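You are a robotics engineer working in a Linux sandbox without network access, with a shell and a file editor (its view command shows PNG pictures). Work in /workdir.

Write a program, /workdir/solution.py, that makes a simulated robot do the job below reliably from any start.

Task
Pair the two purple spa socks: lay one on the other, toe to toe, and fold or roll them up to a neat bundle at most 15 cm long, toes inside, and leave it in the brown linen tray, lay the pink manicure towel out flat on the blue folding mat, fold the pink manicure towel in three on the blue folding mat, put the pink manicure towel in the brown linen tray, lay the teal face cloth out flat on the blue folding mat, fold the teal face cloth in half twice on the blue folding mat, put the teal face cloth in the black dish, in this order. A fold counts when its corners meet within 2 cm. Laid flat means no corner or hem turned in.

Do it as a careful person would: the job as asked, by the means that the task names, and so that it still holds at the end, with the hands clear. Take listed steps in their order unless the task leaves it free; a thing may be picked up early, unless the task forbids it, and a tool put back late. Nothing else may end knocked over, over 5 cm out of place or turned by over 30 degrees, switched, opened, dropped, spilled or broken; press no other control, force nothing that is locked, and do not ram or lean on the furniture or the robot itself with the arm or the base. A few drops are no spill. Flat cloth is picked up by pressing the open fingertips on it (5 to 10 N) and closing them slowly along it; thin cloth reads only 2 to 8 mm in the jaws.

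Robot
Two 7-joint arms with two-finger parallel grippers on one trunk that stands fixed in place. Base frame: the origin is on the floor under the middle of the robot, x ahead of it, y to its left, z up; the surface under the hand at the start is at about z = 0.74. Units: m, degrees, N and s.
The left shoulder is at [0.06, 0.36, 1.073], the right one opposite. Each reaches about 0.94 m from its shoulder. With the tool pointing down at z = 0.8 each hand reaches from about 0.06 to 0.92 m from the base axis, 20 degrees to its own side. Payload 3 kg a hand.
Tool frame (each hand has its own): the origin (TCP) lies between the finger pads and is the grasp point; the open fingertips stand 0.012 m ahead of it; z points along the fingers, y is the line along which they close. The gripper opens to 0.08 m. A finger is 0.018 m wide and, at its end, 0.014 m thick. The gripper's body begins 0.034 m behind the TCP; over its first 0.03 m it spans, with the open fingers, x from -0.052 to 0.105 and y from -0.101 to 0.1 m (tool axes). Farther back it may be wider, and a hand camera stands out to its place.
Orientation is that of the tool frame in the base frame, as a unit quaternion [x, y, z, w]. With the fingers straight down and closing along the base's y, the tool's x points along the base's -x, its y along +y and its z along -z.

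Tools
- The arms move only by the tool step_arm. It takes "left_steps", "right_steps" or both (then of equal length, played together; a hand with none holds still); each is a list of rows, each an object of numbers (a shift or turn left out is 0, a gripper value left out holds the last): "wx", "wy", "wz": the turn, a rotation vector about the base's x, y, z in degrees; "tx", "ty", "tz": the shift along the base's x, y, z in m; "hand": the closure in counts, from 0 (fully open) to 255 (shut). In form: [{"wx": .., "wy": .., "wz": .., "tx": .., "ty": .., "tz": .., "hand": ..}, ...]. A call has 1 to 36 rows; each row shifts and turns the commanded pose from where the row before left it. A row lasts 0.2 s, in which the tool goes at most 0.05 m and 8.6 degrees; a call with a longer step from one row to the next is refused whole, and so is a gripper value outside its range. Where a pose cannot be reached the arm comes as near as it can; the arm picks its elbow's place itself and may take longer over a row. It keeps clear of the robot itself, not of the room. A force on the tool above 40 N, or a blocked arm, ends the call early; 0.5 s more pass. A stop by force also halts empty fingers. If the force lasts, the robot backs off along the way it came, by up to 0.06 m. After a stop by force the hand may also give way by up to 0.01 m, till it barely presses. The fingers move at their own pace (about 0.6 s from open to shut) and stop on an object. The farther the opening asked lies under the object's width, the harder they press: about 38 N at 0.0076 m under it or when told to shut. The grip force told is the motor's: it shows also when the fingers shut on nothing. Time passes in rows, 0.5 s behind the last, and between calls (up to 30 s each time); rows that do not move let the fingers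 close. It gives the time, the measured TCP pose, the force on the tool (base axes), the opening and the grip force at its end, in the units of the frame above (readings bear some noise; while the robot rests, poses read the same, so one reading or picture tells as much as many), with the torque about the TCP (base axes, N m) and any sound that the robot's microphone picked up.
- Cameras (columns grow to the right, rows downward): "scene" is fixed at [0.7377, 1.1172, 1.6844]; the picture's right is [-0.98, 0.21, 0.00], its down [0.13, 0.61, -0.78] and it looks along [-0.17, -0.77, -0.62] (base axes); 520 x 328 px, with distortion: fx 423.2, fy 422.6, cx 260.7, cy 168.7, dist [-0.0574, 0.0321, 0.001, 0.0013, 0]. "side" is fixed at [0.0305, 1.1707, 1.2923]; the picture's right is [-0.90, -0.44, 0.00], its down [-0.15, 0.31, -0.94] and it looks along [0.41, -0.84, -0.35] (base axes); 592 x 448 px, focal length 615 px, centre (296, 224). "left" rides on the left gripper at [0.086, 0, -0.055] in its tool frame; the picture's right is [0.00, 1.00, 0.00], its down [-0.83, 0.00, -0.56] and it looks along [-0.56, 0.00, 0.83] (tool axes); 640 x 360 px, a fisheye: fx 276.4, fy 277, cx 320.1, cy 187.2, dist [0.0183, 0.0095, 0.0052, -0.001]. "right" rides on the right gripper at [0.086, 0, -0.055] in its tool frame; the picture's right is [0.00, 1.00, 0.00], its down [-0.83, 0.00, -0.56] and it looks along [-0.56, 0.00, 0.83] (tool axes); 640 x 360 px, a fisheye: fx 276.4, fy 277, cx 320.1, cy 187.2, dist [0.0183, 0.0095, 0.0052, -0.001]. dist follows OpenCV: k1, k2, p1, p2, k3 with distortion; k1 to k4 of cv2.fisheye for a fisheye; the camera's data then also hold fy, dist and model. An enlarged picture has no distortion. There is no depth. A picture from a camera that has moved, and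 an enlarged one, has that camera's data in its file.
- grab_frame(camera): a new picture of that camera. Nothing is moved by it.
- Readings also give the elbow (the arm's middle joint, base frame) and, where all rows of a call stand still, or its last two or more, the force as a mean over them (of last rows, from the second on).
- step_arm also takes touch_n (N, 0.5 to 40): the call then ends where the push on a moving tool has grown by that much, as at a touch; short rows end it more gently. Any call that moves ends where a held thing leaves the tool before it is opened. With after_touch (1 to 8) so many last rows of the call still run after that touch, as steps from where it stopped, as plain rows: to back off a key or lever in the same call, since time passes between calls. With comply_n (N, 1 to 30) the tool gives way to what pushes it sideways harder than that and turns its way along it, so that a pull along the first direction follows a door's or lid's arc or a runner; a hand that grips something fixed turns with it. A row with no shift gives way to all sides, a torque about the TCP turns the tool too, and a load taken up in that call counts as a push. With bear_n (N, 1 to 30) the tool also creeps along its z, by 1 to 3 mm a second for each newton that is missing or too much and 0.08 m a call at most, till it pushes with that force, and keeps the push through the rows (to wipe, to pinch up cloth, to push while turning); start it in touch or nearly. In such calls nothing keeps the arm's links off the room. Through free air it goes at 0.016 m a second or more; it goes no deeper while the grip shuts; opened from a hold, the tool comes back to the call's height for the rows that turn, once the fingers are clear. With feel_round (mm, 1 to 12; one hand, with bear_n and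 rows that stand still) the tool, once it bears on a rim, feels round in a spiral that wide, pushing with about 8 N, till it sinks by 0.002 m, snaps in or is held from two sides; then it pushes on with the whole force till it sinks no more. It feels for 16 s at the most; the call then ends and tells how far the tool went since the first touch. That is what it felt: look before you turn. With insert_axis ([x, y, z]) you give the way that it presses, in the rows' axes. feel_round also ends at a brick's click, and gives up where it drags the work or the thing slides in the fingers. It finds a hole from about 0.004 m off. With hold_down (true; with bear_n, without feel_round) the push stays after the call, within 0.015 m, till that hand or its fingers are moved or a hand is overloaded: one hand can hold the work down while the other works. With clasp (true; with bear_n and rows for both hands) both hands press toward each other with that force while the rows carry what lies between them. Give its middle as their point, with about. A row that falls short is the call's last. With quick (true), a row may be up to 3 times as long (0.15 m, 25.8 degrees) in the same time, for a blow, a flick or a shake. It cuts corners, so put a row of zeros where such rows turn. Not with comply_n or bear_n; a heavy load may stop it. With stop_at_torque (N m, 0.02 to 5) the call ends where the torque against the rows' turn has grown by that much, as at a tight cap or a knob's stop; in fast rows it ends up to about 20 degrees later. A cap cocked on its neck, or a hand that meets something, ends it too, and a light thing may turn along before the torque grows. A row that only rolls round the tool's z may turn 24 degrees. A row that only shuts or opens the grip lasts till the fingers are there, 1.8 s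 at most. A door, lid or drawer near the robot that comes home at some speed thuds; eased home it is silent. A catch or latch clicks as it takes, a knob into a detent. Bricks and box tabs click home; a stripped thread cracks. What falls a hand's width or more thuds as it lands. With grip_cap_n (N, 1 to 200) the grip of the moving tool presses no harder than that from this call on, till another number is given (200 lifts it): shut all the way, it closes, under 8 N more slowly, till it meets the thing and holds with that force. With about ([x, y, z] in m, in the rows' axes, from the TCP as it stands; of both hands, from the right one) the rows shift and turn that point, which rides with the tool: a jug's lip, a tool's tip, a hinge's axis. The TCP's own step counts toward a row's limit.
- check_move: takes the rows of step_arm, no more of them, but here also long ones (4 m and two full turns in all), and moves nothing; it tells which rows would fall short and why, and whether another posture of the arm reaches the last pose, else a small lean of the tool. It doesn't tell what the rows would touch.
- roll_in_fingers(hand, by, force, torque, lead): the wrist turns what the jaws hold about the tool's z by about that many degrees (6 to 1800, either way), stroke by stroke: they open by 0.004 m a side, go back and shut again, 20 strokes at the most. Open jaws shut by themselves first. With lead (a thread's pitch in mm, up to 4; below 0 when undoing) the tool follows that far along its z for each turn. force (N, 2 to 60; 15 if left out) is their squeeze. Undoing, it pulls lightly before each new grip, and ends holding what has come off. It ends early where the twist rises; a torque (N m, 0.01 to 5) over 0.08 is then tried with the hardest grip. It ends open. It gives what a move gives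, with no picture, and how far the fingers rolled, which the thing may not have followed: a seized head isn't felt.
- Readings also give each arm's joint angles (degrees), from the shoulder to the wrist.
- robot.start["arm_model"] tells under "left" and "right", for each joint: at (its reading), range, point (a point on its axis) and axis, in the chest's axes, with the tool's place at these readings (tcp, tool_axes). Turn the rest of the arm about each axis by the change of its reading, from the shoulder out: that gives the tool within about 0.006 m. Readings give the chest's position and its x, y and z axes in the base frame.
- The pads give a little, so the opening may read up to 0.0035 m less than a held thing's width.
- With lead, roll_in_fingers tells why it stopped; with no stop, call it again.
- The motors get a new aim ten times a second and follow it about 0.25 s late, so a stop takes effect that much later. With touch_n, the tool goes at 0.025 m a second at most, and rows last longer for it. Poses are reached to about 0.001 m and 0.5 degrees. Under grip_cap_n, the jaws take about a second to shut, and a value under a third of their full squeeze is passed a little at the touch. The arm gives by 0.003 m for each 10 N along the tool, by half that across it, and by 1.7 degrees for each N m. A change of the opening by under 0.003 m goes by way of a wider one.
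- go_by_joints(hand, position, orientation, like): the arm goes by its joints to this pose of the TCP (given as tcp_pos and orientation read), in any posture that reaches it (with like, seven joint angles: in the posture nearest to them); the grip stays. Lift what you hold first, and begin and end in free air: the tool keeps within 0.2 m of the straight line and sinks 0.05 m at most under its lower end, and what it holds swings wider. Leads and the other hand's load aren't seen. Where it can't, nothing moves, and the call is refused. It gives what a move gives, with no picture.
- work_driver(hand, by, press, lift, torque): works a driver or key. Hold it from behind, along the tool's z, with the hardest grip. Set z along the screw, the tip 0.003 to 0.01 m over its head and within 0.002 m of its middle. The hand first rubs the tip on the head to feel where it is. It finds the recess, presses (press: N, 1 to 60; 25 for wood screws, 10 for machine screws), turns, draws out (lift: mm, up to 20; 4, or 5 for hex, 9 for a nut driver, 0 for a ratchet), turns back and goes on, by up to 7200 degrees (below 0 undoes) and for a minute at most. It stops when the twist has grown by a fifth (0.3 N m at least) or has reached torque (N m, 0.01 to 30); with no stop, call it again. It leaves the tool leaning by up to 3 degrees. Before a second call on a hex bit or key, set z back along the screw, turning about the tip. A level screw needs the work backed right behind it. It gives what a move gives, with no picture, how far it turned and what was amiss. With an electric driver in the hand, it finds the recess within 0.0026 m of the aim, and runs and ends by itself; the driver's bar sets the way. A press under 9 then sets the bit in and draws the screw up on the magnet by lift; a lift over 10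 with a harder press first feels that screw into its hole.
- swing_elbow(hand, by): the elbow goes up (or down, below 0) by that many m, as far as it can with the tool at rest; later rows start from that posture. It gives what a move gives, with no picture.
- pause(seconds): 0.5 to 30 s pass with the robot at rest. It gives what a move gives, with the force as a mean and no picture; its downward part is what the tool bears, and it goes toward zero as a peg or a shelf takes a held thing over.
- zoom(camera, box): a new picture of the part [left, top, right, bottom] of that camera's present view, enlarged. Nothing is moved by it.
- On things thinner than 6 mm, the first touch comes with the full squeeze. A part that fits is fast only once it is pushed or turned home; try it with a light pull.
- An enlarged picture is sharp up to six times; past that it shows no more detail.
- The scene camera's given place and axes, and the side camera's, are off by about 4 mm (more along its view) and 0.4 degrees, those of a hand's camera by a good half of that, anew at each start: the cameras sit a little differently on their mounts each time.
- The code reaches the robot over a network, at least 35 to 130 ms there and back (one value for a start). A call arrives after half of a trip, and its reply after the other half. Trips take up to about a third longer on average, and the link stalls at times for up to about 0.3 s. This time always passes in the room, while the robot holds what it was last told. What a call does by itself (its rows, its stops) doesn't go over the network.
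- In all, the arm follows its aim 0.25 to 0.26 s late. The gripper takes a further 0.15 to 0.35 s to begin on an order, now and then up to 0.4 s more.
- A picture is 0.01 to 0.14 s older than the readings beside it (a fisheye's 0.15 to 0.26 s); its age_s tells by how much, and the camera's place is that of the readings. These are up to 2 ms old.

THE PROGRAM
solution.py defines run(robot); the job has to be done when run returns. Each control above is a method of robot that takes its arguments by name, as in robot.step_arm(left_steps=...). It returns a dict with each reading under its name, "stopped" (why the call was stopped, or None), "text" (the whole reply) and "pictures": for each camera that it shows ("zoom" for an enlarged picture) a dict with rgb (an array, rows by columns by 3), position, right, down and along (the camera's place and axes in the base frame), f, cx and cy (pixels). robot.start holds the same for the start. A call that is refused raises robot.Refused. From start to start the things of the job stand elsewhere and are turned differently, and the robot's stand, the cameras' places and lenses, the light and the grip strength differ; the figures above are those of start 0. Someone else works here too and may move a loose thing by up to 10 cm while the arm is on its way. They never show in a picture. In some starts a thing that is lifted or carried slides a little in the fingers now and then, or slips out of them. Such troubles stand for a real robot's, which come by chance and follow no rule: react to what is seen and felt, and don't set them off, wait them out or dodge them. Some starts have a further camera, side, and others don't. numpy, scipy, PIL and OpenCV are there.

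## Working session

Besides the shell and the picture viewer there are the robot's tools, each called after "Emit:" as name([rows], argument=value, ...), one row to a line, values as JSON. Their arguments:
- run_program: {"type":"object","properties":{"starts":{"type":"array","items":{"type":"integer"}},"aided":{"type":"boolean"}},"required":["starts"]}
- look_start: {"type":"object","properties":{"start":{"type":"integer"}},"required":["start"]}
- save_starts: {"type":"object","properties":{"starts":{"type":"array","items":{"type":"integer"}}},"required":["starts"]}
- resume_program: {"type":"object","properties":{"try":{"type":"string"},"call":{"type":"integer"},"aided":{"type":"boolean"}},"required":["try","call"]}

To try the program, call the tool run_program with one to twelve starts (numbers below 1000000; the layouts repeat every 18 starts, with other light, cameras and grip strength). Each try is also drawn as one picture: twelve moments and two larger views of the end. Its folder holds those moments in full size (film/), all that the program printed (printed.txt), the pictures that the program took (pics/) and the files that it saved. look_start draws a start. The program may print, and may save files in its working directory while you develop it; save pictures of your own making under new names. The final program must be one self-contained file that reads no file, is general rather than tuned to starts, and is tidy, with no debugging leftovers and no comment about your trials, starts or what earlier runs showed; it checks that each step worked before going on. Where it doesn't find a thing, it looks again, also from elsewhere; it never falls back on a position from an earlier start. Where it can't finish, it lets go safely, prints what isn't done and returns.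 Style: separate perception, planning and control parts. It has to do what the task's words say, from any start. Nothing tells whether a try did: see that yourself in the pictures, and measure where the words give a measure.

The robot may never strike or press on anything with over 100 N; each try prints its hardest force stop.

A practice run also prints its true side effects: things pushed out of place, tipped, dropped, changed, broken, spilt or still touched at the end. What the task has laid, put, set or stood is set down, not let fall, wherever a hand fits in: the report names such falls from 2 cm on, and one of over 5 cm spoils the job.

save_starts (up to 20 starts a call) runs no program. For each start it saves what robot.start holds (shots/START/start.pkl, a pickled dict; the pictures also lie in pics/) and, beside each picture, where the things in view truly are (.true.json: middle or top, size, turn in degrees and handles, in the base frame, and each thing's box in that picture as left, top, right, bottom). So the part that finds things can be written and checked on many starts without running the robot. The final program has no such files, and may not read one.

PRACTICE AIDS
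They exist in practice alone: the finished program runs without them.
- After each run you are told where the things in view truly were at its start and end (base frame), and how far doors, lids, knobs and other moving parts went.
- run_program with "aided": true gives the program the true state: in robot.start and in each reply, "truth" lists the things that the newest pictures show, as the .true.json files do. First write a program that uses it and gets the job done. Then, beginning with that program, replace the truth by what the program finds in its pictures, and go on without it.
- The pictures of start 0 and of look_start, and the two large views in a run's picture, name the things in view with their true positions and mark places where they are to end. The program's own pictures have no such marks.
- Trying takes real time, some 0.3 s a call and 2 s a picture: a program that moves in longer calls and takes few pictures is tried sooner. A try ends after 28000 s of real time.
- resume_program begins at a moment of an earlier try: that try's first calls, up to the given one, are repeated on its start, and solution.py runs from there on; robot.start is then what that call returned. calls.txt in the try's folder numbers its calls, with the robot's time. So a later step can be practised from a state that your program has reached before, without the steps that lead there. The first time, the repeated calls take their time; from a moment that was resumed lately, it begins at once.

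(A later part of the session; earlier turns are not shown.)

```bash
cd /workdir/dev; cat t11.py; echo ------; cat mock.py; echo ------; cat mock2.py; echo -----; cat vc.py; cat lib.py; ls /workdir/runs | tail -30
```

```text
import sys,glob,pickle,re,numpy as np,cv2
sys.path.insert(0,'/workdir'); import solution as S
from solution import *
from vc import items,crisp
np.set_printoptions(precision=3,suppress=True,linewidth=200)
def load(f,colour):
    p,m,h,z=pickle.load(open(f,'rb')); return S.see_cloths(p,S.Grid(m,np.array(h),0.001),z,colour)[0]
def follow(flat,cloth,corner,inward,mirror,guess,reach=0.06):
    """Where a corner of the flat cloth lies now, told by the pattern beside it."""
    grid=cloth.shape.grid; pattern=grain(cloth.rgb,cloth.shape.mask); old=grain(flat.rgb,flat.shape.mask)
    spot=corner+inward*0.036; n=21
    offsets=np.moveaxis(np.indices((2*n+1,)*2),0,-1)*grid.cell-n*grid.cell
    top=cloth.height_near(guess+mirror@(spot-corner),0.02); scale=(cloth.eye[2]-cloth.z)/(cloth.eye[2]-top)
    near=np.linalg.norm(grid.points(0)[n:-n,n:-n,:2]-guess-mirror@(spot-corner),axis=2)<reach
    best=(0,None)
    for angle in range(-15,16,3):
        M=scale*np.c_[turned(mirror[:,0],angle),turned(mirror[:,1],angle)]
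        cells=flat.shape.grid.to_cell(spot+offsets@np.linalg.inv(M).T).astype(np.float32)
        patch=cv2.remap(old,cells[...,0],cells[...,1],cv2.INTER_LINEAR)
        fits=cv2.matchTemplate(pattern,patch,cv2.TM_CCOEFF_NORMED)*near*(cv2.blur(cloth.shape.mask.astype(np.float32),(2*n,2*n))[n:-n,n:-n]>0.8)
        _,score,_,cell=cv2.minMaxLoc(fits)
        if score>best[0]: place=grid.to_world(np.add(cell,n)); best=(score,place+M@(corner-spot),angle,cloth.height_near(place,0.015))
    return cloth.true_place(best[1],best[3]),best[0],best[2],best[1]
def refl(way): return np.eye(2)-2*np.outer(way,way)
if __name__=='__main__':
  for s in (1,3,5,7,9,13,15,17):
    run='/workdir/runs/014_start%d'%s; it=items(run,'teal','.'); sk=re.findall(r'FLAT (\S+)',open(run+'/log.txt').read()); j=0
    for k in range(1,len(it)-1):
        if 'fold' in it[k][1] and 'fold' in it[k+1][1] and 'fold' not in it[k-1][1]:
            f,h,q=(load(it[i][0],'teal') for i in (k-1,k,k+1)); o=fit_outline(f.shape); a,b,c,d=o.facing(Y)  # a far,+y ; b near,+y ; c near,-y ; d far,-y
            ey=unit(a+b-c-d); ex=unit(a+d-b-c); B=np.array([-ex,-ey]); mm=lambda v:(B@v*1000).round().astype(int)
            c2=follow(f,h,b,unit(d-b),refl(ey),c); c3=follow(f,h,a,unit(c-a),refl(ey),d); c4=follow(f,q,d,unit(b-d),refl(ex),c)
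            oq=fit_outline(q.shape); pts=q.shape.outline; tip=pts[np.argmax(pts@(-ex*0.8-0.6*ey))]; tip=q.true_place(tip,q.level(30)-0.004)
            oh=fit_outline(h.shape)
            print(s,it[k][1],'skew',sk[j],'c2-c1',mm(c2[0]-c),'%.2f'%c2[1],'c3-c4',mm(c3[0]-d),'%.2f'%c3[1],'|| c4-c1',mm(c4[0]-c),'%.2f'%c4[1],c4[2],'tip',mm(tip-c),'top %.3f'%q.level(30),'yaw %.0f'%heading(ex)); j+=1
------
"""Dry run of solution.py with a kinematic stand-in; looks replay stored pictures."""
import sys,os,pickle,glob,numpy as np,shutil
from scipy.spatial.transform import Rotation as R
class Fake:
    class Refused(Exception): pass
    def __init__(s,n):
        s.start=pickle.load(open('/workdir/shots/%d/start.pkl'%(n%18),'rb')); s.s={k:v for k,v in s.start.items() if k!='pictures'}; s.calls=0
    def step_arm(s,**k):
        s.calls+=1
        for h in ('left','right'):
            rows=k.get(h+'_steps') or []; assert len(rows)<=36
            for r in rows:
                t=np.array([r.get(a,0) for a in ('tx','ty','tz')]); w=np.array([r.get(a,0) for a in ('wx','wy','wz')])
                assert np.linalg.norm(t)<=0.0501 and np.linalg.norm(w)<=8.6,(t,w)
                s.s[h+'_tcp_pos']=list(s.s[h+'_tcp_pos']+t); s.s[h+'_orientation']=list((R.from_rotvec(w,degrees=True)*R.from_quat(s.s[h+'_orientation'])).as_quat())
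                if 'hand' in r: s.s[h+'_opening']=max(0.009,0.08*(1-r['hand']/255))
            if rows: s.s[h+'_wrist_force']=[0,0,k.get('bear_n',0)]; s.s[h+'_grip_force']=30; n=len(rows)
        s.s['clock']+=n*0.2+0.5
        return dict(s.s,stopped=None,text='',pictures={})
    def check_move(s,**k):
        assert all(len(v)<=36 for v in k.values()),[len(v) for v in k.values()]
        return {'text':'every row is in reach'}
    def swing_elbow(s,**k): return dict(s.s)
    def grab_frame(s,camera): return {'pictures':{camera:s.start['pictures'][camera]}}
    def zoom(s,camera,box): return {'pictures':{'zoom':s.start['pictures'][camera]}}
n=int(sys.argv[1]); d='/tmp/mock_start%d'%n; shutil.rmtree(d,ignore_errors=True); os.makedirs(d); os.chdir(d)
sys.path.insert(0,'/workdir'); import solution as S
Q={}
for a in sys.argv[2:]:
    for f in sorted(glob.glob('/workdir/runs/%s/d*.pkl'%a)):
        c=f.rsplit('_',1)[1][:-4]
        if c in S.COLOURS: Q.setdefault(c,[]).append(f)
SV=pickle.load(open('/workdir/runs/009_start%d/d001_survey.pkl'%(n%18 if n%18<12 else 0),'rb'))
def locate(self,thing):
    self.mat=S.find_thing(SV[0],S.MAT,None)[0]
    return [x for p in (SV[1],SV[3],SV[2]) for x in S.find_thing(p,thing,self.mat)][0]
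def watch(self,thing,stereo=True):
    self._look_at(self.mat.centre,np.array([0.2,0.2]),0.745); colour=thing.colour
    f=Q[colour].pop(0) if len(Q[colour])>1 else Q[colour][0]; S.note('  <',f[-24:])
    p,m,h,z=pickle.load(open(f,'rb')); S._D['T']=[np.zeros((4,3))]; return S.see_cloths(p,S.Grid(m,np.array(h),0.001),z,colour)
S.Eyes.locate=locate; S.Eyes.watch=watch; S.Eyes.shift_of=lambda *a:np.zeros(2); S.Arms.elbow_lean=lambda *a:0
r=Fake(n); S.run(r); print(open('log.txt').read()); print('calls',r.calls)
------
"""Planar renderer: exercises Eyes for real on an orthophoto of a start."""
import sys,os,pickle,glob,numpy as np,shutil,cv2
from scipy.spatial.transform import Rotation as R
src=open('/workdir/dev/mock.py').read().split("n=int(sys.argv[1])")[0]; exec(src)
n=int(sys.argv[1]); d='/tmp/mock_start%d'%n; shutil.rmtree(d,ignore_errors=True); os.makedirs(d); os.chdir(d)
sys.path.insert(0,'/workdir'); import solution as S
SV=pickle.load(open('/workdir/runs/009_start%d/d001_survey.pkl'%n,'rb'))
G=S.Grid((0.63,0),np.array([0.5,0.9]),0.0015); O=np.full(G.shape+(3,),150,np.uint8); best=np.full(G.shape,9.)
for p in SV:
    rgb,seen=S.rectify(p,G,0.75); dd=np.linalg.norm(G.points(0.75)-p['position'],axis=2); m=seen&(dd<best); O[m]=rgb[m]; best[m]=dd[m]
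class F2(Fake):
    def cam(s,h):
        r=R.from_quat(s.s[h+'_orientation']); a=r.apply(S.CAMERA_AXES_IN_TOOL)
        return dict(s.start['pictures'][h],position=np.array(s.s[h+'_tcp_pos'])+r.apply(S.CAMERA_IN_TOOL),right=a[0],down=a[1],along=a[2])
    def rays(s,c,u,v):
        x,y=(u-c['cx'])/c['f'],(v-c['cy'])/c.get('fy',c['f'])
        if c.get('model')=='fisheye':
            t=np.hypot(x,y)+1e-9; th=t/(1+0.02*t*t); x,y,z=x/t*np.sin(th),y/t*np.sin(th),np.cos(th)
        else: z=1+0*x
        return x[...,None]*c['right']+y[...,None]*c['down']+z[...,None]*c['along']
    def render(s,c,H,W):
        v,u=np.indices((H,W)).astype(float); r=s.rays(c,u,v); k=(0.745-c['position'][2])/np.minimum(r[...,2],-1e-3)
        q=G.to_cell(c['position'][:2]+r[...,:2]*k[...,None]).astype(np.float32)
        return dict(c,rgb=cv2.remap(O,q[...,0],q[...,1],cv2.INTER_LINEAR,borderValue=(150,150,150)))
    def grab_frame(s,camera):
        return {'pictures':{camera:s.render(s.cam(camera),360,640) if camera in S.HANDS else s.start['pictures'][camera]}}
    def zoom(s,camera,box):
        assert box[2]>box[0] and box[3]>box[1],box
        if camera not in S.HANDS: return Fake.zoom(s,camera,box)
        c=s.cam(camera); u,v=np.meshgrid(np.linspace(box[0],box[2],5),np.linspace(box[1],box[3],5)); r=s.rays(c,u,v); x,y=r@c['right']/(r@c['along']),r@c['down']/(r@c['along'])
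        f=640/max(np.ptp(x),np.ptp(y)); z=dict(position=c['position'],along=c['along'],right=c['right'],down=c['down'],f=f,cx=320-f*(x.max()+x.min())/2,cy=320-f*(y.max()+y.min())/2)
        return {'pictures':{'zoom':s.render(z,640,640)}}
_st=Fake.step_arm
def st(s,**k):
    if s.s['clock']>float(sys.argv[2]): raise RuntimeError('mock end')
    return _st(s,**k)
F2.step_arm=st; S.Arms.elbow_lean=lambda *a:0; S._D['T']=[np.zeros((4,3))]
r=F2(n)
try:
    if len(sys.argv)>3:
        arms=S.Arms(r); eyes=S.Eyes(r,arms); eyes.find_mat()
        for t in (S.TRAY,S.DISH):
            sh=eyes.locate(t); print(t.name,sh.centre,sh.length,sh.width); print(S.Task(arms,eyes,S.SOCKS).container_shift('right',t,sh))
    else: S.run(r)
except RuntimeError: pass
print(open('log.txt').read()); print('calls',r.calls)
-----
import sys,glob,pickle,re,numpy as np,cv2
sys.path.insert(0,'/workdir'); import solution as S
S.note=lambda *a:None
def items(run,colour,pat):
    ds=sorted(glob.glob(run+'/d*_%s.pkl'%colour)); out=[]; k=-1
    for l in open(run+'/log.txt'):
        if l.strip().endswith('cut off'): k+=1
        m=re.search(r'pic (\d+) %s_(\w+)'%colour,l)
        if m:
            k+=1
            if re.search(pat,m.group(2)): out.append((ds[k],m.group(1)+m.group(2)))
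    return out
def crisp(im):
    g=im.astype(np.float32).mean(2); lo,hi=np.percentile(g,[30,99.5]); return np.uint8(np.clip((im.astype(np.float32)-lo*0.5)/(hi-lo*0.5)*200,0,255))
if __name__=='__main__':
    colour,pat,half,px,cols=sys.argv[2],sys.argv[3],float(sys.argv[4]),int(sys.argv[5]),int(sys.argv[6]); ims=[]
    for run in sorted(sum((glob.glob('/workdir/runs/'+g) for g in sys.argv[1].split(',')),[]),key=lambda d:(d.split('_')[0],int(re.findall(r'start(\d+)',d)[0]))):
        for f,lab in items(run,colour,pat):
            p,m,h,z=pickle.load(open(f,'rb')); c=S.see_cloths(p,S.Grid(m,np.array(h),0.001),z,colour)
            if not c or c[0].shape.length>2*half: continue
            g=S.Grid(c[0].shape.centre,half,2*half/px); im=crisp(S.rectify(p[0],g,c[0].level(30))[0]); n=int(0.02/g.cell)
            cv2.line(im,(4,px-22),(4+n,px-22),(255,255,0),2); cv2.putText(im,re.findall(r'start(\d+)',run)[0]+' '+lab,(3,px-5),0,0.45,(255,255,0),1); ims.append(im)
    ims+=[ims[0]*0]*(-len(ims)%cols); a=np.vstack([np.hstack(ims[i:i+cols]) for i in range(0,len(ims),cols)]); cv2.imwrite('/workdir/v/a.png',a[...,::-1]); print(a.shape)
import os
exec(''.join(open('/workdir/dev/'+f).read() for f in ['p0_head.py','devlib.py','p1_perception.py','p2_planning.py','p3_control.py']+(['p4_job.py'] if os.path.exists('/workdir/dev/p4_job.py') else [])))
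import glob
def note(*a): print(*a)
def show(ims,cols,name='a'):
    H=max(i.shape[0] for i in ims); W=max(i.shape[1] for i in ims)
    out=np.zeros((H*((len(ims)+cols-1)//cols),W*cols,3),np.uint8)
    for n,im in enumerate(ims): out[n//cols*H:n//cols*H+im.shape[0],n%cols*W:n%cols*W+im.shape[1]]=im
    cv2.imwrite('/workdir/v/%s.png'%name,out[...,::-1]); print(out.shape)
011_start2
011_start3
011_start4
011_start7
011_start8
011_start9
013_start0
013_start1
013_start12
013_start13
013_start15
013_start17
013_start2
013_start3
013_start4
013_start5
013_start7
013_start9
014_start0
014_start1
014_start12
014_start13
014_start15
014_start17
014_start2
014_start3
014_start4
014_start5
014_start7
014_start9
```

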